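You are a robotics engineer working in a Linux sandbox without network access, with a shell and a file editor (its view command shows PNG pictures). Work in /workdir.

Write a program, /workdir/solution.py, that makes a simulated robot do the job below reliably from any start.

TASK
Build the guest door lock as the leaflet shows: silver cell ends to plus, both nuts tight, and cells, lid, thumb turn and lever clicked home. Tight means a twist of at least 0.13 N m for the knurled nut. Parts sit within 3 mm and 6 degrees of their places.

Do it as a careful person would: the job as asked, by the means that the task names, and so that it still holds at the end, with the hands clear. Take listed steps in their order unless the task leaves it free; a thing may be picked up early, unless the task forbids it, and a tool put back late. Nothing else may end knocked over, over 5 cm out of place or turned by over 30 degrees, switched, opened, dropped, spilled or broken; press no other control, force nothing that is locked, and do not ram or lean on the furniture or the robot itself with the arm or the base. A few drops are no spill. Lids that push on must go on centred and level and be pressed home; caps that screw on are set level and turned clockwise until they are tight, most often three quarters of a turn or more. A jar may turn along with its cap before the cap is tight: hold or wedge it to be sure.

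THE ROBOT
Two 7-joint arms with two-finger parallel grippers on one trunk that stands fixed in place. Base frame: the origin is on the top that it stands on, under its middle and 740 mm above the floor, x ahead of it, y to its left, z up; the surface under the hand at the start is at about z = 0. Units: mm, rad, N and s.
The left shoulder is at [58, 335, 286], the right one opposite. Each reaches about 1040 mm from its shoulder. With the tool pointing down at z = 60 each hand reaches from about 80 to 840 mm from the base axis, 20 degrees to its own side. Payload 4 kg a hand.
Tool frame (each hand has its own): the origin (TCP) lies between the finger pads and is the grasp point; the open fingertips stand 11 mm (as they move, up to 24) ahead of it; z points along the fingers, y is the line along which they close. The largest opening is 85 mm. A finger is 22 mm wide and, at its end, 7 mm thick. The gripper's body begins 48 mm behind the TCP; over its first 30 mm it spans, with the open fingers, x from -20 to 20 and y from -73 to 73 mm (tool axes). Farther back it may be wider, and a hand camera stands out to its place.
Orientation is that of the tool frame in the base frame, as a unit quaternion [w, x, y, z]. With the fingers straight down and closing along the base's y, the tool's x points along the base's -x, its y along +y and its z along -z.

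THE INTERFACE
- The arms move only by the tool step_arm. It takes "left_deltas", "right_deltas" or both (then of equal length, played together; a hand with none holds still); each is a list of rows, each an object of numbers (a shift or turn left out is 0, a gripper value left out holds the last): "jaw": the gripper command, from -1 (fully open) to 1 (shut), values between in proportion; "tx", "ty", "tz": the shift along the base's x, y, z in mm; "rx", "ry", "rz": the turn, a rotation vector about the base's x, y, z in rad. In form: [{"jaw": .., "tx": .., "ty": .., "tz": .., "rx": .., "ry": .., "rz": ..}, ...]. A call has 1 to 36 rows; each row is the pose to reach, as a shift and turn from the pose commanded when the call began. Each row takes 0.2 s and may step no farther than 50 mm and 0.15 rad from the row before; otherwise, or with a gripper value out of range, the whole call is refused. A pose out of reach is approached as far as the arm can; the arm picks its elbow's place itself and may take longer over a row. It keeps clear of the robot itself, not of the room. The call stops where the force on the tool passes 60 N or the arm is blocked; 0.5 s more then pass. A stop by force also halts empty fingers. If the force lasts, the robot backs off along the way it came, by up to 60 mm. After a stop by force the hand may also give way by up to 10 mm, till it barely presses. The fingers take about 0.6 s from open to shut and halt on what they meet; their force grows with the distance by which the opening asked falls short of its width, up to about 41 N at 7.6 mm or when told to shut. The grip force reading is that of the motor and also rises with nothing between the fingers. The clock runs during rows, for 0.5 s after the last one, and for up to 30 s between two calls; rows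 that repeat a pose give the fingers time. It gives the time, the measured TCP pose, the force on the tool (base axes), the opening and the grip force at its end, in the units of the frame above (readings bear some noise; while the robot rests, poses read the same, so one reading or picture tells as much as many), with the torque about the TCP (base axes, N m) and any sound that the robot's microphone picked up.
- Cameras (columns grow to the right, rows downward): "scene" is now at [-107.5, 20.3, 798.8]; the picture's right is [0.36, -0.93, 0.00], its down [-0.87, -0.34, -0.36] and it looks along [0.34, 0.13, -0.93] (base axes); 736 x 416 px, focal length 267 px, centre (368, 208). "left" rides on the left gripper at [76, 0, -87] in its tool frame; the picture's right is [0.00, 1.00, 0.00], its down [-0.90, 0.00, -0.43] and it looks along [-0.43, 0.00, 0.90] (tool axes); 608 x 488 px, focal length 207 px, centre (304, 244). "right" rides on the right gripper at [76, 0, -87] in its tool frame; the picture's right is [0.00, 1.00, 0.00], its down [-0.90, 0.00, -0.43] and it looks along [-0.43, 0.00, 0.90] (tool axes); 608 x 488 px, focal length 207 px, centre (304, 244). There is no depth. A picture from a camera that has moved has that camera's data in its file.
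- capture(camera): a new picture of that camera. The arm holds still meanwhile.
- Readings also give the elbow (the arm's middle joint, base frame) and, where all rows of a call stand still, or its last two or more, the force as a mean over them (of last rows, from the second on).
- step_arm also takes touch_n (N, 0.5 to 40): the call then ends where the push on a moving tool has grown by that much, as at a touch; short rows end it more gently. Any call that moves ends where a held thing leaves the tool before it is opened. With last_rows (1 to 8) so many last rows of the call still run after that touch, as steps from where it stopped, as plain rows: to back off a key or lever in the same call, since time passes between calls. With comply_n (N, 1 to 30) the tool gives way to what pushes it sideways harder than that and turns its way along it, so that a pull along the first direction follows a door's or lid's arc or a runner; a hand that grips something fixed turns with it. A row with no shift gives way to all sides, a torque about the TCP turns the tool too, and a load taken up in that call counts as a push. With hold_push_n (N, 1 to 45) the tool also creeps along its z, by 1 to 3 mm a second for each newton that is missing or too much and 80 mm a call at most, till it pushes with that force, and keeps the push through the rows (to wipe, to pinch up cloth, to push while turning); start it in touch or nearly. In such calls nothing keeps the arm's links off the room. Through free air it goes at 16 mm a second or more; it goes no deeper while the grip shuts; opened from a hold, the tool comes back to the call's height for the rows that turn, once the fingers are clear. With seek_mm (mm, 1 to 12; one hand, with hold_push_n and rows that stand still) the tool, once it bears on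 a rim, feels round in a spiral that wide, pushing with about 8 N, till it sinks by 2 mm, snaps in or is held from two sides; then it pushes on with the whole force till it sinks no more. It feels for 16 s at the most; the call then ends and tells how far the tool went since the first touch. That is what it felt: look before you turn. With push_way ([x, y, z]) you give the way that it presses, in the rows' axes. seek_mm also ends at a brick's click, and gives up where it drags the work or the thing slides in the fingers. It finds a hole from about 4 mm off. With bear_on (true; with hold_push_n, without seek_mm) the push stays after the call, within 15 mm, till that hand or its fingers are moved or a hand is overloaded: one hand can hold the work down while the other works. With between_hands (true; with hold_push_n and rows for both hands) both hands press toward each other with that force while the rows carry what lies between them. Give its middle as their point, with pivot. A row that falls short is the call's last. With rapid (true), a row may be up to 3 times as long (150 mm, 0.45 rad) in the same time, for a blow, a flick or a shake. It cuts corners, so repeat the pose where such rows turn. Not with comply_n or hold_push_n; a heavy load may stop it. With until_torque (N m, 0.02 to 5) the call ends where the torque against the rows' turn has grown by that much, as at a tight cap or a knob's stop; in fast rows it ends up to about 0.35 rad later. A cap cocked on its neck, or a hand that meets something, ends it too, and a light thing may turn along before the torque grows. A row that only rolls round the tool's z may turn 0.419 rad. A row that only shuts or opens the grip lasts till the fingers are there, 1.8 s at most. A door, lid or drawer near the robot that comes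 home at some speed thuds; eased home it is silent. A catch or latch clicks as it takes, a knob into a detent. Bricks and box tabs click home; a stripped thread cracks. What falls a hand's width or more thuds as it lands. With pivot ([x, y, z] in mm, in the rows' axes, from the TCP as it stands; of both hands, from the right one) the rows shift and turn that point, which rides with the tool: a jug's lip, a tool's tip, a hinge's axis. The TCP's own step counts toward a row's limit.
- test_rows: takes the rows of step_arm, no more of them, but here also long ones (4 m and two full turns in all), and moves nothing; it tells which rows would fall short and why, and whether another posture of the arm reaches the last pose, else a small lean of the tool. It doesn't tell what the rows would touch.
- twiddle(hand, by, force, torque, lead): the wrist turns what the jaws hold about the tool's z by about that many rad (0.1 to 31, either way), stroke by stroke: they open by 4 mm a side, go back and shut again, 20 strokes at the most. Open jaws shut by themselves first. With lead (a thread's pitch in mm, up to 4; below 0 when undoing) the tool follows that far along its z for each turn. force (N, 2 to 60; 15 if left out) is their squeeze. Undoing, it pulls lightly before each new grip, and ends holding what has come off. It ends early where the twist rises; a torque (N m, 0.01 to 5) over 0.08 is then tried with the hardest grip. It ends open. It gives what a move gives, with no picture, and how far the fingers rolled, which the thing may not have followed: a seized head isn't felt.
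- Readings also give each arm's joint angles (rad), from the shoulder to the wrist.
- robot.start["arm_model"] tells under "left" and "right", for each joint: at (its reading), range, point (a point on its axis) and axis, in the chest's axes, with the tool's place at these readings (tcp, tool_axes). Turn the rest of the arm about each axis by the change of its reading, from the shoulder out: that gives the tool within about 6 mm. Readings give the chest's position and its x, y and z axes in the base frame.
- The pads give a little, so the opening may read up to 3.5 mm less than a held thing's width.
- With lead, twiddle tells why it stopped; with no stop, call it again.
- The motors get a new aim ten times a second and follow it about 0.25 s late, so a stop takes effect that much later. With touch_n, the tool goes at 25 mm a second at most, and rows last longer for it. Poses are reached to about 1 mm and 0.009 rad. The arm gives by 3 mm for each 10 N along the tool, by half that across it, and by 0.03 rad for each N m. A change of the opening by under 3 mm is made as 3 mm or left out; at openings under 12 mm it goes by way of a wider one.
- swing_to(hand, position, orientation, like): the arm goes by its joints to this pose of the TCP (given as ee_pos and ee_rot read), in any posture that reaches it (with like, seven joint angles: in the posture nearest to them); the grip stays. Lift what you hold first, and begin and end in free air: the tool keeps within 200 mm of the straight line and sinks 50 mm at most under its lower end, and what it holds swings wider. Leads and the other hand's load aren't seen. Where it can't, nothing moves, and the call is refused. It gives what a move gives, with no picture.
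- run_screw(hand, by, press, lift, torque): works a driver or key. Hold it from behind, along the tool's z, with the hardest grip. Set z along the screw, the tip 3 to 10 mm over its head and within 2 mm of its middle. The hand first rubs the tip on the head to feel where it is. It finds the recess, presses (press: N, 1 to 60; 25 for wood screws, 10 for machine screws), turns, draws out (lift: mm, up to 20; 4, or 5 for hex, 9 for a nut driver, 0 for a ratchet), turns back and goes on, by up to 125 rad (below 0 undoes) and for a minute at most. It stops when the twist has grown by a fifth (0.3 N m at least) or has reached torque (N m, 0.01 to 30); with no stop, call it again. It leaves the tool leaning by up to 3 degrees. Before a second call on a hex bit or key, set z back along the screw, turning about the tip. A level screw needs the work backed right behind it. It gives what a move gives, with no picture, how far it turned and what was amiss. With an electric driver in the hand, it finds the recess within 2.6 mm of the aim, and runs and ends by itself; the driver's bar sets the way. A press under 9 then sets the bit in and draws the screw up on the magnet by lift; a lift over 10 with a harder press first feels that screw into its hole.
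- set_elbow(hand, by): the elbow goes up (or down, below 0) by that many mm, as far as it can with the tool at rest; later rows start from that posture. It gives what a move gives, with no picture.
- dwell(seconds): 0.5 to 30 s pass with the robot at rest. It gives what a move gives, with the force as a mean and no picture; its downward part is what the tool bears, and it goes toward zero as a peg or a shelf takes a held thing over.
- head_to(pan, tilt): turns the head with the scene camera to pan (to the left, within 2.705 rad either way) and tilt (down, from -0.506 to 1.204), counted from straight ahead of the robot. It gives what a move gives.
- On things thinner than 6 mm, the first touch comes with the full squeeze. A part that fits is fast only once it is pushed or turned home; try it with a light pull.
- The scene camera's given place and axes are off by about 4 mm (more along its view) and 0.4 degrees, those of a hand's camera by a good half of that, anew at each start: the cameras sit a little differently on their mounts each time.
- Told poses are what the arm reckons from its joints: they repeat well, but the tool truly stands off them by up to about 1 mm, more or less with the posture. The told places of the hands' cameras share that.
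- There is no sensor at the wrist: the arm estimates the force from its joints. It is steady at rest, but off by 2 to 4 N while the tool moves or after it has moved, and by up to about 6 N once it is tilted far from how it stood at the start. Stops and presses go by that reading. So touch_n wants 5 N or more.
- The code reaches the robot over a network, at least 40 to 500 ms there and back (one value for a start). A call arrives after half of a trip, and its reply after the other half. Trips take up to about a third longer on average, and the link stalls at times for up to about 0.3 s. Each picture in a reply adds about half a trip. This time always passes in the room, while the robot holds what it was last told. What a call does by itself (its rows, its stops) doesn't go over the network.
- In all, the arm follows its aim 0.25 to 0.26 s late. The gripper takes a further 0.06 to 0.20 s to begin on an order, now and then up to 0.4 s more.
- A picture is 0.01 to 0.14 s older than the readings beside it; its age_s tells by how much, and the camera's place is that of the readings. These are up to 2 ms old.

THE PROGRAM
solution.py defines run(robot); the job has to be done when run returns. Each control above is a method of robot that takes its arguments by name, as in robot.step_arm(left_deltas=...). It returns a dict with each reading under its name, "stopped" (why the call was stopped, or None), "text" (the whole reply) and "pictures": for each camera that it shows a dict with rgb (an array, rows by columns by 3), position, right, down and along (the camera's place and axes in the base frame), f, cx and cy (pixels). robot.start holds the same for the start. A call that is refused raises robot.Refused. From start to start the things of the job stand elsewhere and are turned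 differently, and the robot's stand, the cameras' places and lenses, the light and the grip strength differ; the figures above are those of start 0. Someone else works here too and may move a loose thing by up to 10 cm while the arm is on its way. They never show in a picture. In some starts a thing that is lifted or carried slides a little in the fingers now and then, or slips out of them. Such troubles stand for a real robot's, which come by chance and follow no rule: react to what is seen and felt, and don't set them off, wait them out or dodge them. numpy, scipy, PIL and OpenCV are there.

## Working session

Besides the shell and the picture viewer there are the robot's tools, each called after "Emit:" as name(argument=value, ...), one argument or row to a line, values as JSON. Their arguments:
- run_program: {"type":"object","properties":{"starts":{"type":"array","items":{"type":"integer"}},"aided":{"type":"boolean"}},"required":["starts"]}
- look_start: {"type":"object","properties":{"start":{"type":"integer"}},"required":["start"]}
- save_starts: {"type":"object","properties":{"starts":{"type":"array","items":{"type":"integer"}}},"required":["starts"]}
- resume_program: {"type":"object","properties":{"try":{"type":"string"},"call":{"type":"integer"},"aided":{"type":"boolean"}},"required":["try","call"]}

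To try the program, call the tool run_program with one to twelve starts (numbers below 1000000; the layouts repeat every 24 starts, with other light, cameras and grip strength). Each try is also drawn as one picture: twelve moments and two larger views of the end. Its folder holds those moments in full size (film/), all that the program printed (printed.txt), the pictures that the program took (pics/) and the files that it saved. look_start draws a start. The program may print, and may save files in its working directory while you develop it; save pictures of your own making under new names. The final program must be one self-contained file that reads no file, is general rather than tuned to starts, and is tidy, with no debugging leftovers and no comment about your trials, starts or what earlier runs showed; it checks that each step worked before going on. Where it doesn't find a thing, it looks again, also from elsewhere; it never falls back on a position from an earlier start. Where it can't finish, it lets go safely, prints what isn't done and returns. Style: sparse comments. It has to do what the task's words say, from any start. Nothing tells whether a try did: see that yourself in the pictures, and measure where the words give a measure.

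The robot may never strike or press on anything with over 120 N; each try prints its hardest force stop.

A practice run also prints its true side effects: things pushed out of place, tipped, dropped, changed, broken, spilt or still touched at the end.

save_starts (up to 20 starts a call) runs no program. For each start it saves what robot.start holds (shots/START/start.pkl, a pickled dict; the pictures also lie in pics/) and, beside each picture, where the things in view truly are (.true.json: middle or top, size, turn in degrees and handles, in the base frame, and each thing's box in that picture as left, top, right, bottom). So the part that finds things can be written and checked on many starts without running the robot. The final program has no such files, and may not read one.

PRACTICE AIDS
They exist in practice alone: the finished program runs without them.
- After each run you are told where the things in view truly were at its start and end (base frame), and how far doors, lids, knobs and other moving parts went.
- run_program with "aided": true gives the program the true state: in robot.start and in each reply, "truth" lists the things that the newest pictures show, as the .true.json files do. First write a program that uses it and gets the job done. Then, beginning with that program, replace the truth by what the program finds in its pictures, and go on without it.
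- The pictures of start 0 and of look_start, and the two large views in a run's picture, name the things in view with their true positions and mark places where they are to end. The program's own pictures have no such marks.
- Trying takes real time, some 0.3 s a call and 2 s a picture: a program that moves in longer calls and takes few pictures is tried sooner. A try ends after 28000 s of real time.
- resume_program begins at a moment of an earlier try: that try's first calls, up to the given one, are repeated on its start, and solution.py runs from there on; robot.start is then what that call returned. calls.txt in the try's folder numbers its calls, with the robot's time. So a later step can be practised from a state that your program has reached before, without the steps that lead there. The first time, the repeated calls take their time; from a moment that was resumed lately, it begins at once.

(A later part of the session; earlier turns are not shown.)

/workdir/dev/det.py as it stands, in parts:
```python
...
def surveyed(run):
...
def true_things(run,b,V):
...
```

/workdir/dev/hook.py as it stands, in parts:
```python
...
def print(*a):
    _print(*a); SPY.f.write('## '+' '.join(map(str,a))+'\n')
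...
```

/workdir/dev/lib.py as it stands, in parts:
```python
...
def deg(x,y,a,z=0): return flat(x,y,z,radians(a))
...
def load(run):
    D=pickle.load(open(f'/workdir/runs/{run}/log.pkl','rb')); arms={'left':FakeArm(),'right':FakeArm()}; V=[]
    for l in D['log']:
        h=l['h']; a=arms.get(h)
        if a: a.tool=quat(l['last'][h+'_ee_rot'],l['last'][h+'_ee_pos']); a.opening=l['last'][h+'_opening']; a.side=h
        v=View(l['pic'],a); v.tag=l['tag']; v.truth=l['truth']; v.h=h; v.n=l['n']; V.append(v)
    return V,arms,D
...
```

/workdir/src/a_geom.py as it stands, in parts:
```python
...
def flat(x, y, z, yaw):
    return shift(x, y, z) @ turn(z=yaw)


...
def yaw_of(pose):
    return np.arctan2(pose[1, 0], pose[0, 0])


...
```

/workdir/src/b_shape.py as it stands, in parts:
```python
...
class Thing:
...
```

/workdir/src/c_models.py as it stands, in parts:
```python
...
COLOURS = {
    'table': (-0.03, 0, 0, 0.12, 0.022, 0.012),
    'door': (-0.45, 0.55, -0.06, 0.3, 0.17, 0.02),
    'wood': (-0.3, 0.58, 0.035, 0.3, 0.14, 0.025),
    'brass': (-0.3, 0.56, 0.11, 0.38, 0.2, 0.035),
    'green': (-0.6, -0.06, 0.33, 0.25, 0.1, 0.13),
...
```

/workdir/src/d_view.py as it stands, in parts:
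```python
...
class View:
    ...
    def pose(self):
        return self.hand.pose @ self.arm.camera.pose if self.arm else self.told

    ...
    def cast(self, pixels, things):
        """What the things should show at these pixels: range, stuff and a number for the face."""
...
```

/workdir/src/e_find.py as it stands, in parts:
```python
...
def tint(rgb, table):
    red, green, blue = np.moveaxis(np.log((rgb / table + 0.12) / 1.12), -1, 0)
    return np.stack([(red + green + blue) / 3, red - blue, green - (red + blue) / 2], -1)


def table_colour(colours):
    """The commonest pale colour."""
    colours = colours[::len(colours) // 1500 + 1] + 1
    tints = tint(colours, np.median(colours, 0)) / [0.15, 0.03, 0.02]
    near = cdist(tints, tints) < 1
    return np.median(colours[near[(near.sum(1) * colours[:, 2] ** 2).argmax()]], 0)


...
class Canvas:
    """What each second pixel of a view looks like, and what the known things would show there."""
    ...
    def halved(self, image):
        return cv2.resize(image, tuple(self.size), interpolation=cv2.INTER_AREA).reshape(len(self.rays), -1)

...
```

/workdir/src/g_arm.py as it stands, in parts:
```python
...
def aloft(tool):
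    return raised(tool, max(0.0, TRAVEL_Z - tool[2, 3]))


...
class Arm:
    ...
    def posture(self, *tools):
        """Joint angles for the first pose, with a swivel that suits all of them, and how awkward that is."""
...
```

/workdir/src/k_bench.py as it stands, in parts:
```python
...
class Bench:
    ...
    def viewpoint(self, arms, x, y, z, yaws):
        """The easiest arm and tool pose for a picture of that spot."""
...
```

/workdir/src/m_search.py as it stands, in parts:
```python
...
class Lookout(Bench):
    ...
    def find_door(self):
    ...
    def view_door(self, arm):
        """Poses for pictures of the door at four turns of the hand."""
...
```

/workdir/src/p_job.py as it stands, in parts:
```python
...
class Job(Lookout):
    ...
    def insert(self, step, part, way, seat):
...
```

View /tmp/m.png

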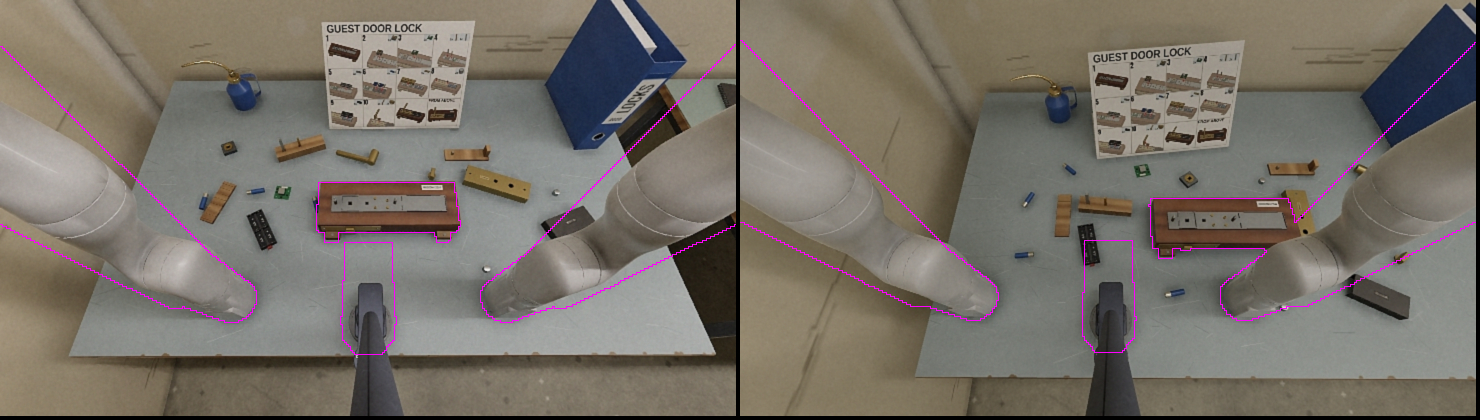

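Emit:
run_program(
  starts=[48,49,50,51,52,53,54,55,56,57,58,59],
  aided=true,
)

```text
start 48: the program ran to its end; ended at 128 s after 60 calls; force stops 0; side effects: none; picture: runs/017_start48/film.png
truly, at the start (base frame, mm): spring cassette middle [413.0, 304.0, 7.0], turned 92.0 degrees; lock circuit board middle [112.0, 153.0, 7.0], turned 43.0 degrees; square spindle middle [477.0, 405.0, 41.0], turned -93.0 degrees; brass tailpiece middle [474.0, 355.0, 34.0], turned -93.0 degrees; cell holder middle [216.0, 415.0, 7.0], turned 88.0 degrees; lock cover middle [484.0, 9.0, 13.0], turned 59.0 degrees; lock cell middle [279.0, 596.0, 7.0], turned 92.0 degrees; lock cell middle [381.0, 404.0, 7.0], turned -149.0 degrees; lock cell middle [147.0, 290.0, 7.0], turned 30.0 degrees; lock cell middle [231.0, 278.0, 7.0], turned -139.0 degrees; knurled nut middle [274.0, -149.0, 7.0], turned 15.0 degrees; knurled nut middle [596.0, -234.0, 7.0], turned 86.0 degrees; battery lid middle [308.0, -367.0, 13.0], turned -104.0 degrees; thumb turn middle [370.0, -205.0, 11.0], turned 7.0 degrees; door lever middle [115.0, -152.0, 11.0], turned -108.0 degrees; cell rest middle [340.0, 485.0, 5.0], turned -90.0 degrees
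truly, at the end (base frame, mm): spring cassette middle [413.0, 304.0, 7.0], turned 92.0 degrees; lock circuit board middle [112.0, 153.0, 7.0], turned 43.0 degrees; square spindle middle [477.0, 405.0, 41.0], turned -93.0 degrees; brass tailpiece middle [474.0, 355.0, 34.0], turned -93.0 degrees; cell holder middle [216.0, 415.0, 7.0], turned 88.0 degrees; lock cover middle [484.0, 9.0, 13.0], turned 59.0 degrees; lock cell middle [381.0, 404.0, 7.0], turned -149.0 degrees; lock cell middle [147.0, 290.0, 7.0], turned 30.0 degrees; lock cell middle [231.0, 278.0, 7.0], turned -139.0 degrees; knurled nut middle [274.0, -149.0, 7.0], turned 15.0 degrees; knurled nut middle [596.0, -234.0, 7.0], turned 86.0 degrees; battery lid middle [308.0, -367.0, 13.0], turned -104.0 degrees; thumb turn middle [370.0, -205.0, 11.0], turned 7.0 degrees; door lever middle [115.0, -152.0, 11.0], turned -108.0 degrees; spindle block middle [474.0, 355.0, 13.0], turned -93.0 degrees; cell rest middle [340.0, 485.0, 5.0], turned -90.0 degrees
door [295.36  49.84   0.63] -90.04832351538367 0.7843304365527173 [-0.17  1.16 -1.61 -0.74  5.43  0.36] [ 2.61  1.47  0.85 -0.41  1.31  0.78]
real 129 s, cpu 17 s

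start 49: the program ran to its end; ended at 141 s after 60 calls; force stops 0; side effects: none; picture: runs/017_start49/film.png
truly, at the start (base frame, mm): spring cassette middle [523.0, 439.0, 7.0], turned 115.0 degrees; lock circuit board middle [365.0, 254.0, 7.0], turned -96.0 degrees; square spindle middle [499.0, 260.0, 41.0], turned -70.0 degrees; brass tailpiece middle [516.0, 213.0, 34.0], turned -70.0 degrees; cell holder middle [244.0, 294.0, 7.0], turned 29.0 degrees; lock cover middle [385.0, -369.0, 13.0], turned 69.0 degrees; lock cell middle [335.0, 475.0, 7.0], turned -3.0 degrees; lock cell middle [322.0, 152.0, 7.0], turned 18.0 degrees; lock cell middle [366.0, 331.0, 7.0], turned 101.0 degrees; knurled nut middle [133.0, -299.0, 7.0], turned 158.0 degrees; knurled nut middle [358.0, -540.0, 7.0], turned 118.0 degrees; battery lid middle [258.0, -543.0, 13.0], turned 111.0 degrees; thumb turn middle [421.0, -187.0, 11.0], turned 164.0 degrees; door lever middle [497.0, 37.0, 11.0], turned 71.0 degrees; cell rest middle [333.0, 433.0, 5.0], turned -109.0 degrees; oil can middle [710.0, 450.0, 93.0], turned -70.0 degrees
truly, at the end (base frame, mm): spring cassette middle [523.0, 439.0, 7.0], turned 115.0 degrees; lock circuit board middle [365.0, 254.0, 7.0], turned -96.0 degrees; square spindle middle [499.0, 260.0, 41.0], turned -70.0 degrees; cell holder middle [244.0, 294.0, 7.0], turned 29.0 degrees; lock cover middle [385.0, -369.0, 13.0], turned 69.0 degrees; lock cell middle [335.0, 475.0, 7.0], turned -3.0 degrees; lock cell middle [322.0, 152.0, 7.0], turned 18.0 degrees; lock cell middle [366.0, 331.0, 7.0], turned 101.0 degrees; knurled nut middle [133.0, -299.0, 7.0], turned 158.0 degrees; knurled nut middle [358.0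, -540.0, 7.0], turned 118.0 degrees; battery lid middle [258.0, -543.0, 13.0], turned 111.0 degrees; thumb turn middle [421.0, -187.0, 11.0], turned 164.0 degrees; door lever middle [497.0, 37.0, 11.0], turned 71.0 degrees; spindle block middle [516.0, 213.0, 13.0], turned -70.0 degrees; leaflet middle [696.0, -81.0, 133.0], turned -89.0 degrees; cell rest middle [333.0, 433.0, 5.0], turned -109.0 degrees
door [294.58 -50.35   0.12] -89.99006988863255 0.802297237191013 [-0.49 -0.3   0.97  0.42 -0.64  0.12] [ 1.86  1.96 -0.83  6.15 -1.61 -2.87]
real 137 s, cpu 16 s

start 50: the program ran to its end; ended at 124 s after 61 calls; force stops 0; side effects: none; picture: runs/017_start50/film.png
truly, at the start (base frame, mm): spring cassette middle [101.0, 26.0, 7.0], turned 34.0 degrees; lock circuit board middle [422.0, -364.0, 7.0], turned 130.0 degrees; square spindle middle [475.0, -24.0, 41.0], turned -73.0 degrees; brass tailpiece middle [490.0, -72.0, 34.0], turned -73.0 degrees; cell holder middle [250.0, -129.0, 7.0], turned 4.0 degrees; lock cover middle [360.0, -614.0, 13.0], turned -10.0 degrees; lock cell middle [518.0, 77.0, 7.0], turned -29.0 degrees; lock cell middle [479.0, -271.0, 7.0], turned 60.0 degrees; lock cell middle [387.0, -45.0, 7.0], turned -69.0 degrees; lock cell middle [466.0, 142.0, 7.0], turned -60.0 degrees; knurled nut middle [578.0, -660.0, 7.0], turned 123.0 degrees; knurled nut middle [263.0, -702.0, 7.0], turned 75.0 degrees; battery lid middle [221.0, -834.0, 13.0], turned 142.0 degrees; thumb turn middle [434.0, -719.0, 11.0], turned 86.0 degrees; door lever middle [121.0, -537.0, 11.0], turned -73.0 degrees; spindle block middle [490.0, -72.0, 13.0], turned -73.0 degrees
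truly, at the end (base frame, mm): spring cassette middle [101.0, 26.0, 7.0], turned 34.0 degrees; lock circuit board middle [422.0, -364.0, 7.0], turned 130.0 degrees; square spindle middle [475.0, -24.0, 41.0], turned -73.0 degrees; brass tailpiece middle [490.0, -72.0, 34.0], turned -73.0 degrees; cell holder middle [250.0, -129.0, 7.0], turned 4.0 degrees; lock cover middle [360.0, -614.0, 13.0], turned -10.0 degrees; lock cell middle [518.0, 77.0, 7.0], turned -29.0 degrees; lock cell middle [479.0, -271.0, 7.0], turned 60.0 degrees; lock cell middle [387.0, -45.0, 7.0], turned -69.0 degrees; lock cell middle [466.0, 142.0, 7.0], turned -60.0 degrees; knurled nut middle [578.0, -660.0, 7.0], turned 123.0 degrees; knurled nut middle [263.0, -702.0, 7.0], turned 75.0 degrees; battery lid middle [221.0, -834.0, 13.0], turned 142.0 degrees; thumb turn middle [434.0, -719.0, 11.0], turned 86.0 degrees; cell rest middle [340.0, 85.0, 5.0], turned -90.0 degrees; spindle block middle [490.0, -72.0, 13.0], turned -73.0 degrees
door [ 295.03 -350.      0.57] -89.928973446177 0.7349158172135171 [ 0.32  2.38 -2.5  -1.56 -0.59  1.11] [ 0.4   0.85 -3.41  1.01  3.08  1.53]
real 125 s, cpu 17 s

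start 51: the program ran to its end; ended at 135 s after 62 calls; force stops 0; side effects: none; picture: runs/017_start51/film.png
truly, at the start (base frame, mm): spring cassette middle [240.0, 318.0, 7.0], turned -74.0 degrees; lock circuit board middle [483.0, 406.0, 7.0], turned 127.0 degrees; square spindle middle [492.0, 289.0, 41.0], turned -83.0 degrees; brass tailpiece middle [499.0, 239.0, 34.0], turned -83.0 degrees; cell holder middle [180.0, 50.0, 7.0], turned -55.0 degrees; lock cover middle [492.0, -5.0, 13.0], turned 85.0 degrees; lock cell middle [359.0, 177.0, 7.0], turned 162.0 degrees; lock cell middle [227.0, 448.0, 7.0], turned -34.0 degrees; lock cell middle [293.0, 210.0, 7.0], turned -121.0 degrees; lock cell middle [423.0, 204.0, 7.0], turned -79.0 degrees; knurled nut middle [430.0, -553.0, 7.0], turned 45.0 degrees; battery lid middle [118.0, -173.0, 13.0], turned 116.0 degrees; thumb turn middle [384.0, -497.0, 11.0], turned -145.0 degrees; door lever middle [412.0, -292.0, 18.0], turned 107.0 degrees; cell rest middle [340.0, 385.0, 5.0], turned -90.0 degrees; spindle block middle [499.0, 239.0, 13.0], turned -83.0 degrees
truly, at the end (base frame, mm): spring cassette middle [240.0, 318.0, 7.0], turned -74.0 degrees; lock circuit board middle [483.0, 406.0, 7.0], turned 127.0 degrees; square spindle middle [492.0, 289.0, 41.0], turned -83.0 degrees; cell holder middle [180.0, 50.0, 7.0], turned -55.0 degrees; lock cover middle [492.0, -5.0, 13.0], turned 85.0 degrees; lock cell middle [359.0, 177.0, 7.0], turned 162.0 degrees; lock cell middle [227.0, 448.0, 7.0], turned -34.0 degrees; lock cell middle [293.0, 210.0, 7.0], turned -121.0 degrees; lock cell middle [423.0, 204.0, 7.0], turned -79.0 degrees; knurled nut middle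 [430.0, -553.0, 7.0], turned 45.0 degrees; battery lid middle [118.0, -173.0, 13.0], turned 116.0 degrees; thumb turn middle [384.0, -497.0, 11.0], turned -145.0 degrees; door lever middle [412.0, -292.0, 18.0], turned 107.0 degrees; spindle block middle [499.0, 239.0, 13.0], turned -83.0 degrees; cell rest middle [340.0, 385.0, 5.0], turned -90.0 degrees; leaflet middle [687.0, -143.0, 133.0], turned -85.0 degrees
door [295.16 -50.56   0.36] -90.0255677841691 0.6687254878880504 [-0.55 -0.57 -1.44  3.44  1.2  -2.2 ] [-1.17  1.5   6.11 -2.4  -2.31  2.35]
real 132 s, cpu 17 s

start 52: the program ran to its end; ended at 127 s after 60 calls; force stops 0; side effects: none; picture: runs/017_start52/film.png
truly, at the start (base frame, mm): spring cassette middle [366.0, 36.0, 7.0], turned 160.0 degrees; lock circuit board middle [234.0, 216.0, 7.0], turned -11.0 degrees; square spindle middle [416.0, 288.0, 41.0], turned -88.0 degrees; brass tailpiece middle [418.0, 238.0, 34.0], turned -88.0 degrees; cell holder middle [251.0, 308.0, 7.0], turned 178.0 degrees; lock cover middle [310.0, -232.0, 13.0], turned 0.0 degrees; lock cell middle [505.0, 471.0, 7.0], turned 67.0 degrees; lock cell middle [340.0, 250.0, 7.0], turned 87.0 degrees; lock cell middle [155.0, 392.0, 7.0], turned -142.0 degrees; lock cell middle [233.0, 482.0, 16.0], turned 52.0 degrees; knurled nut middle [359.0, -287.0, 7.0], turned -101.0 degrees; knurled nut middle [184.0, -408.0, 7.0], turned 83.0 degrees; battery lid middle [264.0, -369.0, 13.0], turned -114.0 degrees; thumb turn middle [320.0, -484.0, 11.0], turned -37.0 degrees; door lever middle [457.0, -298.0, 18.0], turned -170.0 degrees; leaflet middle [615.0, 72.0, 133.0], turned -103.0 degrees
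truly, at the end (base frame, mm): spring cassette middle [366.0, 36.0, 7.0], turned 160.0 degrees; lock circuit board middle [234.0, 216.0, 7.0], turned -11.0 degrees; square spindle middle [416.0, 288.0, 41.0], turned -88.0 degrees; cell holder middle [251.0, 308.0, 7.0], turned 178.0 degrees; lock cover middle [310.0, -232.0, 13.0], turned 0.0 degrees; lock cell middle [505.0, 471.0, 7.0], turned 67.0 degrees; lock cell middle [340.0, 250.0, 7.0], turned 87.0 degrees; lock cell middle [155.0, 392.0, 7.0], turned -142.0 degrees; lock cell middle [233.0, 482.0, 16.0], turned 52.0 degrees; knurled nut middle [359.0, -287.0, 7.0], turned -101.0 degrees; knurled nut middle [184.0, -408.0, 7.0], turned 83.0 degrees; battery lid middle [264.0, -369.0, 13.0], turned -114.0 degrees; thumb turn middle [320.0, -484.0, 11.0], turned -37.0 degrees; door lever middle [457.0, -298.0, 18.0], turned -170.0 degrees; spindle block middle [418.0, 238.0, 13.0], turned -88.0 degrees; leaflet middle [615.0, 72.0, 133.0], turned -103.0 degrees
door [245.27  -0.08   0.5 ] -89.97243584662665 0.720315481037995 [-1.17  0.34 -2.6   1.36 -0.32  0.53] [ 0.4  -0.96 -3.71  1.18  0.54  3.34]
real 129 s, cpu 18 s

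start 53: the program ran to its end; ended at 121 s after 61 calls; force stops 0; side effects: none; picture: runs/017_start53/film.png
truly, at the start (base frame, mm): spring cassette middle [312.0, 87.0, 7.0], turned -97.0 degrees; lock circuit board middle [399.0, -124.0, 7.0], turned 106.0 degrees; square spindle middle [401.0, 188.0, 41.0], turned -84.0 degrees; brass tailpiece middle [407.0, 139.0, 34.0], turned -84.0 degrees; cell holder middle [53.0, 176.0, 7.0], turned -85.0 degrees; lock cover middle [299.0, -471.0, 13.0], turned 0.0 degrees; lock cell middle [303.0, 221.0, 16.0], turned 132.0 degrees; lock cell middle [473.0, 295.0, 7.0], turned 165.0 degrees; lock cell middle [166.0, 222.0, 7.0], turned 9.0 degrees; lock cell middle [381.0, 321.0, 7.0], turned -70.0 degrees; knurled nut middle [552.0, -526.0, 7.0], turned 116.0 degrees; knurled nut middle [357.0, -339.0, 7.0], turned 47.0 degrees; battery lid middle [227.0, -598.0, 13.0], turned -5.0 degrees; thumb turn middle [415.0, -602.0, 11.0], turned 111.0 degrees; door lever middle [470.0, -237.0, 11.0], turned -58.0 degrees; leaflet middle [641.0, -166.0, 133.0], turned -89.0 degrees
truly, at the end (base frame, mm): spring cassette middle [312.0, 87.0, 7.0], turned -97.0 degrees; lock circuit board middle [399.0, -124.0, 7.0], turned 106.0 degrees; square spindle middle [401.0, 188.0, 41.0], turned -84.0 degrees; brass tailpiece middle [407.0, 139.0, 34.0], turned -84.0 degrees; cell holder middle [53.0, 176.0, 7.0], turned -85.0 degrees; lock cover middle [299.0, -471.0, 13.0], turned 0.0 degrees; lock cell middle [303.0, 221.0, 16.0], turned 132.0 degrees; lock cell middle [473.0, 295.0, 7.0], turned 165.0 degrees; lock cell middle [166.0, 222.0, 7.0], turned 9.0 degrees; lock cell middle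 [381.0, 321.0, 7.0], turned -70.0 degrees; knurled nut middle [552.0, -526.0, 7.0], turned 116.0 degrees; knurled nut middle [357.0, -339.0, 7.0], turned 47.0 degrees; battery lid middle [227.0, -598.0, 13.0], turned -5.0 degrees; thumb turn middle [415.0, -602.0, 11.0], turned 111.0 degrees; door lever middle [470.0, -237.0, 11.0], turned -58.0 degrees; cell rest middle [290.0, 210.0, 5.0], turned -120.0 degrees
door [ 244.9  -200.02    0.43] -90.0287223537355 0.6794764970411573 [-0.03  0.89  3.46  4.25  2.21  0.3 ] [-0.14  0.14 -5.48  0.84  0.73 -1.88]
real 123 s, cpu 17 s

start 54: the program ran to its end; ended at 130 s after 62 calls; force stops 0; side effects: none; picture: runs/017_start54/film.png
truly, at the start (base frame, mm): spring cassette middle [483.0, 170.0, 7.0], turned 175.0 degrees; lock circuit board middle [206.0, 188.0, 7.0], turned -110.0 degrees; square spindle middle [529.0, 101.0, 41.0], turned -86.0 degrees; brass tailpiece middle [533.0, 51.0, 34.0], turned -86.0 degrees; cell holder middle [421.0, -187.0, 7.0], turned -14.0 degrees; lock cover middle [292.0, -473.0, 13.0], turned 5.0 degrees; lock cell middle [323.0, -42.0, 7.0], turned -21.0 degrees; lock cell middle [345.0, 195.0, 7.0], turned -11.0 degrees; lock cell middle [333.0, 59.0, 7.0], turned 48.0 degrees; lock cell middle [119.0, 103.0, 7.0], turned -121.0 degrees; knurled nut middle [552.0, -570.0, 7.0], turned 179.0 degrees; knurled nut middle [392.0, -730.0, 7.0], turned 86.0 degrees; battery lid middle [192.0, -704.0, 13.0], turned 29.0 degrees; door lever middle [519.0, -426.0, 16.0], turned -54.0 degrees; lever rest middle [505.0, -447.0, 20.0], turned -155.0 degrees; leaflet middle [691.0, -184.0, 133.0], turned -91.0 degrees
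truly, at the end (base frame, mm): spring cassette middle [483.0, 170.0, 7.0], turned 175.0 degrees; lock circuit board middle [206.0, 188.0, 7.0], turned -110.0 degrees; square spindle middle [529.0, 101.0, 41.0], turned -86.0 degrees; brass tailpiece middle [533.0, 51.0, 34.0], turned -86.0 degrees; cell holder middle [421.0, -187.0, 7.0], turned -14.0 degrees; lock cover middle [292.0, -473.0, 13.0], turned 5.0 degrees; lock cell middle [323.0, -42.0, 7.0], turned -21.0 degrees; lock cell middle [345.0, 195.0, 7.0], turned -11.0 degrees; lock cell middle [333.0, 59.0, 7.0], turned 48.0 degrees; lock cell middle [119.0, 103.0, 7.0], turned -121.0 degrees; knurled nut middle [552.0, -570.0, 7.0], turned 179.0 degrees; knurled nut middle [392.0, -730.0, 7.0], turned 86.0 degrees; battery lid middle [192.0, -704.0, 13.0], turned 29.0 degrees; door lever middle [519.0, -426.0, 16.0], turned -54.0 degrees; cell rest middle [282.0, 77.0, 5.0], turned -65.0 degrees; spindle block middle [533.0, 51.0, 13.0], turned -86.0 degrees
door [ 294.72 -250.59    1.1 ] -90.06361332045645 0.7875101613782506 [-0.12  2.04 -1.53 -1.26  2.34 -1.09] [ 1.03  0.3  -0.77 -1.23  0.44  0.9 ]
real 126 s, cpu 18 s

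start 55: the program crashed; ended at 79 s after 33 calls; force stops 0; side effects: none; picture: runs/017_start55/film.png
truly, at the start (base frame, mm): spring cassette middle [238.0, 256.0, 7.0], turned -148.0 degrees; lock circuit board middle [437.0, 79.0, 7.0], turned 108.0 degrees; square spindle middle [408.0, 252.0, 41.0], turned -76.0 degrees; brass tailpiece middle [420.0, 203.0, 34.0], turned -76.0 degrees; cell holder middle [272.0, 152.0, 7.0], turned 52.0 degrees; lock cover middle [297.0, -342.0, 13.0], turned -6.0 degrees; lock cell middle [307.0, 269.0, 7.0], turned -83.0 degrees; lock cell middle [112.0, 121.0, 7.0], turned 169.0 degrees; lock cell middle [311.0, 420.0, 7.0], turned -117.0 degrees; lock cell middle [238.0, 425.0, 7.0], turned 135.0 degrees; knurled nut middle [559.0, -538.0, 7.0], turned 38.0 degrees; knurled nut middle [23.0, -141.0, 7.0], turned -174.0 degrees; battery lid middle [287.0, -471.0, 13.0], turned 16.0 degrees; thumb turn middle [281.0, -617.0, 11.0], turned -147.0 degrees; door lever middle [352.0, -86.0, 11.0], turned -118.0 degrees; leaflet middle [638.0, -86.0, 133.0], turned -94.0 degrees
truly, at the end (base frame, mm): spring cassette middle [238.0, 256.0, 7.0], turned -148.0 degrees; lock circuit board middle [437.0, 79.0, 7.0], turned 108.0 degrees; square spindle middle [408.0, 252.0, 41.0], turned -76.0 degrees; brass tailpiece middle [420.0, 203.0, 34.0], turned -76.0 degrees; cell holder middle [272.0, 152.0, 7.0], turned 52.0 degrees; lock cover middle [297.0, -342.0, 13.0], turned -6.0 degrees; lock cell middle [307.0, 269.0, 7.0], turned -83.0 degrees; lock cell middle [112.0, 121.0, 7.0], turned 169.0 degrees; lock cell middle [311.0, 420.0, 7.0], turned -117.0 degrees; lock cell middle [238.0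, 425.0, 7.0], turned 135.0 degrees; knurled nut middle [559.0, -538.0, 7.0], turned 38.0 degrees; knurled nut middle [23.0, -141.0, 7.0], turned -174.0 degrees; battery lid middle [287.0, -471.0, 13.0], turned 16.0 degrees; door lever middle [352.0, -86.0, 11.0], turned -118.0 degrees; spindle block middle [420.0, 203.0, 13.0], turned -76.0 degrees; leaflet middle [638.0, -86.0, 133.0], turned -94.0 degrees
real 59 s, cpu 2 s
Traceback (most recent call last):
  File "solution.py", line 1645, in run
    try: globals().get('trial',_run)(SPY)
         ~~~~~~~~~~~~~~~~~~~~~~~~~~~^^^^^
  File "solution.py", line 1611, in run
    b=Job(robot); b.detect=lambda v:None; b.survey()
                                          ~~~~~~~~^^
  File "solution.py", line 1334, in survey
    views += [self.look_from(arm, tool) for tool in sorted(tools, key=lambda t: arm.posture(aloft(t), t)[0][6])]
              ~~~~~~~~~~~~~~^^^^^^^^^^^
  File "solution.py", line 1162, in look_from
    self.go_over(arm, tool)
    ~~~~~~~~~~~~^^^^^^^^^^^
  File "solution.py", line 1124, in go_over
    arm.swing(aloft(tool), joints)
    ~~~~~~~~~^^^^^^^^^^^^^^^^^^^^^
  File "solution.py", line 872, in swing
    unstopped(self.call('swing_to', hand=self.side, position=tool[:3, 3].tolist(),
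              ~~~~~~~~~^^^^^^^^^^^^^^^^^^^^^^^^^^^^^^^^^^^^^^^^^^^^^^^^^^^^^^^^^^^
  File "solution.py", line 837, in call
    reply = self.bench.reading = getattr(self.bench.robot, name)(**args)
                                 ~~~~~~~~~~~~~~~~~~~~~~~~~~~~~~~^^^^^^^^
  File "solution.py", line 1620, in f
    try: r=getattr(s._r,name)(**k)
           ~~~~~~~~~~~~~~~~~~^^^^^
Refused: it found no way there; nothing moved

start 56: the program ran to its end; ended at 127 s after 61 calls; force stops 0; side effects: none; picture: runs/017_start56/film.png
truly, at the start (base frame, mm): spring cassette middle [407.0, -234.0, 7.0], turned 34.0 degrees; lock circuit board middle [443.0, -96.0, 7.0], turned 102.0 degrees; square spindle middle [318.0, 65.0, 41.0], turned -96.0 degrees; brass tailpiece middle [313.0, 15.0, 34.0], turned -96.0 degrees; cell holder middle [199.0, 60.0, 7.0], turned 11.0 degrees; lock cover middle [268.0, -524.0, 13.0], turned -3.0 degrees; lock cell middle [70.0, -160.0, 7.0], turned 101.0 degrees; lock cell middle [337.0, 241.0, 7.0], turned 154.0 degrees; lock cell middle [445.0, 128.0, 7.0], turned 47.0 degrees; lock cell middle [170.0, 230.0, 7.0], turned -84.0 degrees; knurled nut middle [37.0, -425.0, 7.0], turned 174.0 degrees; knurled nut middle [402.0, -451.0, 7.0], turned 85.0 degrees; battery lid middle [62.0, -659.0, 13.0], turned -117.0 degrees; thumb turn middle [161.0, -763.0, 11.0], turned 127.0 degrees; door lever middle [389.0, -733.0, 11.0], turned 146.0 degrees; leaflet middle [603.0, -154.0, 133.0], turned -83.0 degrees
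truly, at the end (base frame, mm): spring cassette middle [407.0, -234.0, 7.0], turned 34.0 degrees; lock circuit board middle [443.0, -96.0, 7.0], turned 102.0 degrees; square spindle middle [318.0, 65.0, 41.0], turned -96.0 degrees; cell holder middle [199.0, 60.0, 7.0], turned 11.0 degrees; lock cover middle [268.0, -524.0, 13.0], turned -3.0 degrees; lock cell middle [70.0, -160.0, 7.0], turned 101.0 degrees; lock cell middle [337.0, 241.0, 7.0], turned 154.0 degrees; lock cell middle [445.0, 128.0, 7.0], turned 47.0 degrees; lock cell middle [170.0, 230.0, 7.0], turned -84.0 degrees; knurled nut middle [37.0, -425.0, 7.0], turned 174.0 degrees; knurled nut middle [402.0, -451.0, 7.0], turned 85.0 degrees; battery lid middle [62.0, -659.0, 13.0], turned -117.0 degrees; thumb turn middle [161.0, -763.0, 11.0], turned 127.0 degrees; door lever middle [389.0, -733.0, 11.0], turned 146.0 degrees; cell rest middle [290.0, 135.0, 5.0], turned -90.0 degrees; spindle block middle [313.0, 15.0, 13.0], turned -96.0 degrees
door [ 244.66 -300.18    0.58] -90.01947843306526 0.7447991075563303 [ 1.95  1.53 -0.01 -0.57 -1.37  1.29] [-0.01 -0.13 -0.52  2.64  2.04  0.95]
real 130 s, cpu 17 s

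start 57: the program ran to its end; ended at 139 s after 60 calls; force stops 0; side effects: none; picture: runs/017_start57/film.png
truly, at the start (base frame, mm): spring cassette middle [291.0, 102.0, 7.0], turned -91.0 degrees; lock circuit board middle [363.0, 106.0, 7.0], turned -89.0 degrees; square spindle middle [445.0, 203.0, 41.0], turned -92.0 degrees; brass tailpiece middle [443.0, 153.0, 34.0], turned -92.0 degrees; cell holder middle [163.0, 208.0, 7.0], turned -131.0 degrees; lock cover middle [299.0, -449.0, 13.0], turned 8.0 degrees; lock cell middle [355.0, 174.0, 7.0], turned -64.0 degrees; lock cell middle [513.0, 364.0, 7.0], turned 111.0 degrees; lock cell middle [461.0, 309.0, 7.0], turned 72.0 degrees; lock cell middle [552.0, 317.0, 7.0], turned 86.0 degrees; knurled nut middle [250.0, -534.0, 7.0], turned 75.0 degrees; battery lid middle [111.0, -173.0, 13.0], turned -89.0 degrees; thumb turn middle [479.0, -654.0, 11.0], turned 41.0 degrees; door lever middle [424.0, -103.0, 11.0], turned -115.0 degrees; spindle block middle [443.0, 153.0, 13.0], turned -92.0 degrees; cell rest middle [340.0, 285.0, 5.0], turned -90.0 degrees
truly, at the end (base frame, mm): spring cassette middle [291.0, 102.0, 7.0], turned -91.0 degrees; lock circuit board middle [363.0, 106.0, 7.0], turned -89.0 degrees; square spindle middle [445.0, 203.0, 41.0], turned -92.0 degrees; brass tailpiece middle [443.0, 153.0, 34.0], turned -92.0 degrees; cell holder middle [163.0, 208.0, 7.0], turned -131.0 degrees; lock cover middle [299.0, -449.0, 13.0], turned 8.0 degrees; lock cell middle [355.0, 174.0, 7.0], turned -64.0 degrees; lock cell middle [513.0, 364.0, 7.0], turned 111.0 degrees; lock cell middle [461.0, 309.0, 7.0], turned 72.0 degrees; lock cell middle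 [552.0, 317.0, 7.0], turned 86.0 degrees; knurled nut middle [250.0, -534.0, 7.0], turned 75.0 degrees; battery lid middle [111.0, -173.0, 13.0], turned -89.0 degrees; thumb turn middle [479.0, -654.0, 11.0], turned 41.0 degrees; door lever middle [424.0, -103.0, 11.0], turned -115.0 degrees; spindle block middle [443.0, 153.0, 13.0], turned -92.0 degrees; leaflet middle [669.0, -24.0, 133.0], turned -98.0 degrees
door [ 294.95 -150.24    0.23] -89.94843293253028 0.7056719719756884 [ 2.    1.62 -3.97 -2.37  0.89  1.42] [-2.6   2.46  0.05  5.42  3.95 -5.05]
real 130 s, cpu 17 s

start 58: the program ran to its end; ended at 115 s after 61 calls; force stops 0; side effects: none; picture: runs/017_start58/film.png
truly, at the start (base frame, mm): spring cassette middle [541.0, -222.0, 7.0], turned -151.0 degrees; lock circuit board middle [488.0, -329.0, 7.0], turned 44.0 degrees; square spindle middle [454.0, 4.0, 41.0], turned -80.0 degrees; brass tailpiece middle [463.0, -45.0, 34.0], turned -80.0 degrees; cell holder middle [347.0, -31.0, 7.0], turned 24.0 degrees; lock cover middle [401.0, -649.0, 13.0], turned -119.0 degrees; lock cell middle [170.0, -103.0, 7.0], turned -2.0 degrees; lock cell middle [394.0, -132.0, 7.0], turned -62.0 degrees; lock cell middle [510.0, 90.0, 7.0], turned 1.0 degrees; lock cell middle [95.0, 88.0, 7.0], turned 20.0 degrees; knurled nut middle [283.0, -650.0, 7.0], turned -109.0 degrees; knurled nut middle [422.0, -498.0, 7.0], turned -44.0 degrees; battery lid middle [144.0, -584.0, 13.0], turned -50.0 degrees; thumb turn middle [280.0, -837.0, 11.0], turned 9.0 degrees; door lever middle [588.0, -609.0, 17.0], turned -43.0 degrees; lever rest middle [558.0, -557.0, 20.0], turned -161.0 degrees
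truly, at the end (base frame, mm): spring cassette middle [541.0, -222.0, 7.0], turned -151.0 degrees; lock circuit board middle [488.0, -329.0, 7.0], turned 44.0 degrees; square spindle middle [454.0, 4.0, 41.0], turned -80.0 degrees; brass tailpiece middle [463.0, -45.0, 34.0], turned -80.0 degrees; cell holder middle [347.0, -31.0, 7.0], turned 24.0 degrees; lock cover middle [401.0, -649.0, 13.0], turned -119.0 degrees; lock cell middle [170.0, -103.0, 7.0], turned -2.0 degrees; lock cell middle [394.0, -132.0, 7.0], turned -62.0 degrees; lock cell middle [510.0, 90.0, 7.0], turned 1.0 degrees; lock cell middle [95.0, 88.0, 7.0], turned 20.0 degrees; knurled nut middle [283.0, -650.0, 7.0], turned -109.0 degrees; knurled nut middle [422.0, -498.0, 7.0], turned -44.0 degrees; thumb turn middle [280.0, -837.0, 11.0], turned 9.0 degrees; door lever middle [588.0, -609.0, 17.0], turned -43.0 degrees; cell rest middle [340.0, 85.0, 5.0], turned -90.0 degrees; spindle block middle [463.0, -45.0, 13.0], turned -80.0 degrees
door [ 294.82 -350.14    0.5 ] -89.98578736110127 0.6832821806749194 [0.37 0.61 1.53 2.3  2.23 4.28] [-2.47 -0.61 -1.37 -1.53  5.52 -1.83]
real 104 s, cpu 16 s

start 59: the program ran to its end; ended at 113 s after 60 calls; force stops 0; side effects: none; picture: runs/017_start59/film.png
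truly, at the start (base frame, mm): spring cassette middle [296.0, 24.0, 7.0], turned 135.0 degrees; lock circuit board middle [499.0, -158.0, 7.0], turned -52.0 degrees; square spindle middle [485.0, 93.0, 41.0], turned -95.0 degrees; brass tailpiece middle [481.0, 43.0, 34.0], turned -95.0 degrees; cell holder middle [520.0, 266.0, 7.0], turned -72.0 degrees; lock cover middle [288.0, -499.0, 13.0], turned -22.0 degrees; lock cell middle [278.0, 141.0, 16.0], turned -164.0 degrees; lock cell middle [398.0, 71.0, 7.0], turned -38.0 degrees; lock cell middle [154.0, -63.0, 7.0], turned -86.0 degrees; lock cell middle [408.0, -178.0, 7.0], turned -18.0 degrees; knurled nut middle [260.0, -753.0, 7.0], turned 128.0 degrees; knurled nut middle [428.0, -722.0, 7.0], turned 0.0 degrees; battery lid middle [101.0, -620.0, 13.0], turned -162.0 degrees; thumb turn middle [461.0, -652.0, 11.0], turned 45.0 degrees; door lever middle [316.0, -646.0, 11.0], turned -91.0 degrees; spindle block middle [481.0, 43.0, 13.0], turned -95.0 degrees
truly, at the end (base frame, mm): spring cassette middle [296.0, 24.0, 7.0], turned 135.0 degrees; lock circuit board middle [499.0, -158.0, 7.0], turned -52.0 degrees; square spindle middle [485.0, 93.0, 41.0], turned -95.0 degrees; brass tailpiece middle [481.0, 43.0, 34.0], turned -95.0 degrees; cell holder middle [520.0, 266.0, 7.0], turned -72.0 degrees; lock cover middle [288.0, -499.0, 13.0], turned -22.0 degrees; lock cell middle [278.0, 141.0, 16.0], turned -164.0 degrees; lock cell middle [398.0, 71.0, 7.0], turned -38.0 degrees; lock cell middle [154.0, -63.0, 7.0], turned -86.0 degrees; lock cell middle [408.0, -178.0, 7.0], turned -18.0 degrees; knurled nut middle [260.0, -753.0, 7.0], turned 128.0 degrees; knurled nut middle [428.0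, -722.0, 7.0], turned 0.0 degrees; battery lid middle [101.0, -620.0, 13.0], turned -162.0 degrees; thumb turn middle [461.0, -652.0, 11.0], turned 45.0 degrees; door lever middle [316.0, -646.0, 11.0], turned -91.0 degrees; spindle block middle [481.0, 43.0, 13.0], turned -95.0 degrees
door [ 295.12 -250.07    0.65] -89.94976695723874 0.723522927471997 [ 0.4  -1.64 -0.35 -2.68  0.36 -1.65] [-1.99  0.19 -0.84 -1.22 -0.92  0.85]
real 106 s, cpu 17 s
```

```bash
cd /workdir; tail -12 runs/017_start55/trace.txt | cut -c1-200; cd dev; export OMP_NUM_THREADS=1 OPENBLAS_NUM_THREADS=1; ./p <<'EOF'
from det import *
D=pickle.load(open(f'/workdir/runs/017_start55/log.pkl','rb')); b=Job(SimpleNamespace(start=D['start']))
b.door=Thing('door',deg(245,-100,-90)); door_x,door_y=245,-100
b.reading=D['log'][-1]['last']
spots = [b.viewpoint(b.arms, x, door_y + y, 230, yaw + np.array([0, 0.6, -0.6, 1.2, -1.2, 1.6, -1.6]))
                 for x, yaw in ((door_x + 190, pi), (150, 0)) for y in (-460, -230, 230, 460)]
for arm in b.arms[::-1]:
    tools=b.view_door(arm)+[t for o,t in spots if o is arm]
    print(arm.side,arm.joints)
    for t in sorted(tools, key=lambda t: arm.posture(aloft(t), t)[0][6]): print(t[:3,3],round(yaw_of(t),2),arm.posture(aloft(t),t))
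print(b.arms[0].limits)
EOF
```

```text
22 t61.8 swing r  p[247.1, -185.6, 210.1] F[2.1, 0.2, 0.0] w85.3 g0.0 ey-254.0 
23 t64.0 step_ r  p[247.7, -185.6, 149.7] F[-0.2, 0.9, 3.6] w85.3 g0.0 ey-237.0 
24 capture right #6
25 t66.2 step_ r  p[247.2, -185.7, 210.5] F[1.7, 0.1, 1.6] w85.3 g0.1 ey-261.1 
26 t72.3 swing r  p[190.3, 123.7, 230.3] F[-0.6, -0.4, 0.7] w85.3 g0.1 ey-155.2 
27 t73.7 step_ r  p[189.4, 124.9, 230.0] F[1.2, -2.2, 0.0] w85.3 g0.0 ey-153.9 
28 capture right #7
29 t75.8 swing r  p[286.5, 14.4, 210.1] F[1.7, -0.4, 1.9] w85.3 g0.1 ey-213.1 
30 t77.4 step_ r  p[286.7, 14.5, 150.1] F[2.4, 0.2, 1.5] w85.3 g0.0 ey-184.9 
31 capture right #8
32 t78.9 step_ r  p[287.0, 14.9, 209.8] F[0.1, -1.3, 1.1] w85.3 g0.0 ey-213.9 
   REFUSED swing_to it found no way there; nothing moved
right [ 0.99  0.43  0.01  1.86 -0.01  0.85  2.17]
[245.  20. 150.] -1.57 (array([ 1.08,  0.31,  0.  ,  1.82, -0.  ,  1.01, -2.66]), np.float64(0.45551830329796816))
[ 190. -560.  230.] 3.14 (array([-1.06,  0.01,  0.  ,  2.13, -0.  ,  1.01, -2.08]), np.float64(0.0))
[ 205. -180.  150.] -0.0 (array([-0.18, -0.18, -0.84,  2.31, -0.16,  0.96, -0.56]), np.float64(0.5072673279864555))
[ 395. -330.  230.] -0.0 (array([-0.  ,  0.16, -0.  ,  1.96,  0.  ,  1.03,  0.  ]), np.float64(0.0))
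[ 395. -560.  230.] -0.0 (array([-0.6 ,  0.31,  0.  ,  1.75,  0.  ,  1.08,  0.6 ]), np.float64(0.0))
[ 245. -180.  150.] 1.57 (array([ 2.42,  0.15,  1.88,  2.24, -0.17,  0.95,  1.13]), np.float64(0.03999999999999998))
[285.  20. 150.] 3.14 (array([ 1.  ,  0.35, -0.  ,  1.76,  0.  ,  1.03,  2.14]), np.float64(0.0))
left [ 0.27  0.08  0.1   0.85 -0.02  1.55  1.61]
[ 245. -180.  150.] 1.57 (array([ 1.22,  0.63, -0.  ,  1.29, -0.  ,  1.22, -2.8 ]), np.float64(0.5952486487449464))
[ 205. -180.  150.] -0.0 (array([ 1.29,  0.6 ,  0.  ,  1.34, -0.  ,  1.2 , -1.3 ]), np.float64(0.0))
[395. 130. 230.] -0.0 (array([ 0.54,  0.28, -0.  ,  1.8 ,  0.  ,  1.07, -0.54]), np.float64(0.0))
[395. 360. 230.] -0.0 (array([-0.09,  0.16, -0.  ,  1.95,  0.  ,  1.03,  0.09]), np.float64(0.0))
[245.  20. 150.] -1.57 (array([1.03, 0.24, 0.  , 1.92, 0.  , 0.98, 0.54]), np.float64(0.0))
[285.  20. 150.] 3.14 (array([0.94, 0.29, 0.  , 1.86, 0.  , 1.  , 2.2 ]), np.float64(0.0))
[190. 130. 230.] 3.14 (array([-0.2 , -0.16, -1.06,  2.2 , -0.16,  1.03,  2.37]), np.float64(0.21437247684105953))
[[-3.05  3.05]
 [-2.2   2.2 ]
 [-3.05  3.05]
 [ 0.03  2.53]
 [-3.05  3.05]
 [-2.04  2.04]
 [-3.05  3.05]]
```

```bash
cd /workdir; tail -3 runs/017_start55/calls.txt | cut -c1-400; cd dev; export OMP_NUM_THREADS=1 OPENBLAS_NUM_THREADS=1; ./p <<'EOF'
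from det import *
D=pickle.load(open(f'/workdir/runs/017_start55/log.pkl','rb')); b=Job(SimpleNamespace(start=D['start']))
b.reading=D['log'][0]['last']; b.overview=lambda pan:View(D['log'][0]['pic'],b); b.find_door(); door_x,door_y=b.door.pose[:2,3]
b.reading=D['log'][-1]['last']
spots = [b.viewpoint(b.arms, x, door_y + y, 230, yaw + np.array([0, 0.6, -0.6, 1.2, -1.2, 1.6, -1.6]))
                 for x, yaw in ((door_x + 190, pi), (150, 0)) for y in (-460, -230, 230, 460)]
for arm in b.arms[1:]:
    tools=b.view_door(arm)+[t for o,t in spots if o is arm]
    print(arm.side,arm.joints)
    for t in sorted(tools, key=lambda t: arm.posture(aloft(t), t)[0][6]): print(t[:3,3],round(yaw_of(t),2),arm.posture(aloft(t),t))
for l in D['log']: print(np.array(l['last']['right_joint angles']),l['last']['right_ee_pos'])
EOF
```

```text
30 77.4 s step_arm
31 77.6 s capture
32 78.9 s step_arm
right [ 0.99  0.43  0.01  1.86 -0.01  0.85  2.17]
[246.82  14.31 150.  ] -1.57 (array([ 1.07,  0.3 , -0.  ,  1.83, -0.  ,  1.01, -2.64]), np.float64(0.4421133355487523))
[ 190.   -565.69  230.  ] 3.14 (array([-1.07,  0.01, -0.  ,  2.12, -0.  ,  1.01, -2.07]), np.float64(0.0))
[ 207.32 -185.79  150.  ] 0.0 (array([-0.18, -0.18, -0.81,  2.31, -0.16,  0.96, -0.53]), np.float64(0.5546644019263349))
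[ 397.12 -335.69  230.  ] -0.0 (array([-0.02,  0.16,  0.  ,  1.95,  0.  ,  1.03,  0.02]), np.float64(0.0))
[ 397.12 -565.69  230.  ] -0.0 (array([-0.61,  0.32,  0.  ,  1.73,  0.  ,  1.09,  0.61]), np.float64(0.0))
[ 247.32 -185.69  150.  ] 1.57 (array([ 2.42,  0.15,  1.91,  2.25, -0.17,  0.95,  1.16]), np.float64(0.03999999999999998))
[190.   124.31 230.  ] 3.14 (array([1.29, 0.45, 0.  , 1.53, 0.  , 1.16, 1.85]), np.float64(0.0))
[286.82  14.41 150.  ] -3.14 (array([0.99, 0.35, 0.  , 1.77, 0.  , 1.03, 2.16]), np.float64(0.0))
[ 164.49 -372.98  230.  ] 1.94 (array([-0.39, -0.43,  0.  ,  2.42,  0.  ,  1.15,  2.33]), np.float64(0.4418690901434814))
[ 0.24  0.08  0.05  0.85 -0.01  1.55  1.61] [526.4, -235.4, 649.9]
[ 1.07  0.4   0.    1.93  0.    0.82 -2.64] [246.8, 14.3, 149.9]
[-0.81  0.    0.27  2.13 -0.    1.01 -2.07] [190.6, -565.9, 230.0]
[-0.09  0.07 -0.88  2.43  0.09  0.67 -0.85] [207.2, -185.9, 150.0]
[-0.03  0.16 -0.01  1.95  0.01  1.03  0.01] [397.0, -335.5, 230.0]
[-0.59  0.32  0.02  1.73 -0.01  1.09  0.62] [396.5, -565.5, 230.5]
[ 1.8   0.21  1.35  2.4  -0.31  0.73  1.35] [247.7, -185.6, 149.7]
[ 1.3   0.45  0.02  1.53 -0.01  1.16  1.85] [189.4, 124.9, 230.0]
[ 0.99  0.43  0.01  1.86 -0.01  0.85  2.17] [286.7, 14.5, 150.1]
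```

```bash
cd /workdir/dev; export OMP_NUM_THREADS=1 OPENBLAS_NUM_THREADS=1; cat > /tmp/st.py <<'EOF'
import sys; sys.path.insert(0,'/workdir/dev')
from det import *
for s in sys.argv[1:]:
    run=f'017_start{s}'; b,V=surveyed(run); T=true_things(run,b,V)
    out={}
    for v in V:
        C=Canvas(v,[b.door]+T); col=C.halved(v.rgb); bare=(C.stuff==0)&(C.far<3*C.eye[2]); tt=tint(col,table_colour(col[bare]))
        C0=Canvas(v,[b.door])
        for t in T:
            if t.kind in('lid','cassette','holder'):
                met,far,stuff,face=t.cast(C.eye,C.rays,C.far+.01); m=np.zeros(C.size[::-1],'u1'); m.flat[met[stuff>=len(COLOURS)]]=1
                if m.sum()>40 and far.mean()<450:
                    inner=cv2.erode(m,np.ones((2,2))).ravel()>0; out.setdefault(t.kind,[]).append(tt[inner,0])
                    ring=(cv2.dilate(m,np.ones((9,9)))>cv2.dilate(m,np.ones((3,3)))).ravel()&(C.stuff==0); out.setdefault(t.kind+'ring',[]).append(tt[ring,0])
    print(s,*[f'{k} {np.percentile(np.concatenate(a),[5,50,95])}' for k,a in sorted(out.items())])
EOF
(python3 /tmp/st.py 48 49 50 51 52 53 & python3 /tmp/st.py 54 56 57 58 59; wait) | grep -v ^door
```

```text
48 cassette [-1.05 -0.51  0.02] cassettering [-0.3  -0.13  0.04] holder [-1.51 -1.13 -0.45] holderring [-0.38 -0.14 -0.02] lid [-1.7  -0.74 -0.34] lidring [-0.29 -0.1   0.08]
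49 cassette [-1.13 -0.5  -0.31] cassettering [-0.29 -0.11 -0.03] holder [-1.56 -1.11 -0.42] holderring [-0.22 -0.09  0.05] lid [-1.39 -0.7  -0.39] lidring [-0.26 -0.07  0.09]
50 cassette [-0.76 -0.25  0.02] cassettering [-0.63 -0.12 -0.02] holder [-1.59 -0.98 -0.41] holderring [-0.81 -0.11  0.01] lid [-1.25 -0.56 -0.33] lidring [-0.33 -0.03  0.12]Traceback (most recent call last):
  File "/tmp/st.py", line 4, in <module>
    run=f'017_start{s}'; b,V=surveyed(run); T=true_things(run,b,V)
                             ~~~~~~~~^^^^^
  File "/workdir/dev/det.py", line 20, in surveyed
    b.door=Thing('door',deg(*DOORS[s],-90)); b.calibrate(V)
                                             ~~~~~~~~~~~^^^
  File "/workdir/src/m_search.py", line 147, in calibrate
    fit([door] + hands, views, [], plays(), (8, 6, 5, 4))
    ~~~^^^^^^^^^^^^^^^^^^^^^^^^^^^^^^^^^^^^^^^^^^^^^^^^^^
  File "/workdir/src/d_view.py", line 135, in fit
    outlines = [Outline(t, v, things + others) for v in views for t in things
                ~~~~~~~^^^^^^^^^^^^^^^^^^^^^^^
  File "/workdir/src/d_view.py", line 71, in __init__
    far, stuff, label = (a.reshape(5, -1) for a in view.cast(probes.reshape(-1, 2), things))
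                                                   ~~~~~~~~~^^^^^^^^^^^^^^^^^^^^^^^^^^^^^^^
  File "/workdir/src/d_view.py", line 41, in cast
    met, far, shown, face = thing.cast(eye, rays, best)
                            ^^^^^^^^^^
AttributeError: 'NoneType' object has no attribute 'cast'
Traceback (most recent call last):
  File "/tmp/st.py", line 4, in <module>
    run=f'017_start{s}'; b,V=surveyed(run); T=true_things(run,b,V)
                             ~~~~~~~~^^^^^
  File "/workdir/dev/det.py", line 20, in surveyed
    b.door=Thing('door',deg(*DOORS[s],-90)); b.calibrate(V)
                                             ~~~~~~~~~~~^^^
  File "/workdir/src/m_search.py", line 147, in calibrate
    fit([door] + hands, views, [], plays(), (8, 6, 5, 4))
    ~~~^^^^^^^^^^^^^^^^^^^^^^^^^^^^^^^^^^^^^^^^^^^^^^^^^^
  File "/workdir/src/d_view.py", line 135, in fit
    outlines = [Outline(t, v, things + others) for v in views for t in things
                ~~~~~~~^^^^^^^^^^^^^^^^^^^^^^^
  File "/workdir/src/d_view.py", line 71, in __init__
    far, stuff, label = (a.reshape(5, -1) for a in view.cast(probes.reshape(-1, 2), things))
                                                   ~~~~~~~~~^^^^^^^^^^^^^^^^^^^^^^^^^^^^^^^
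  File "/workdir/src/d_view.py", line 41, in cast
    met, far, shown, face = thing.cast(eye, rays, best)
                            ^^^^^^^^^^
AttributeError: 'NoneType' object has no attribute 'cast'
```

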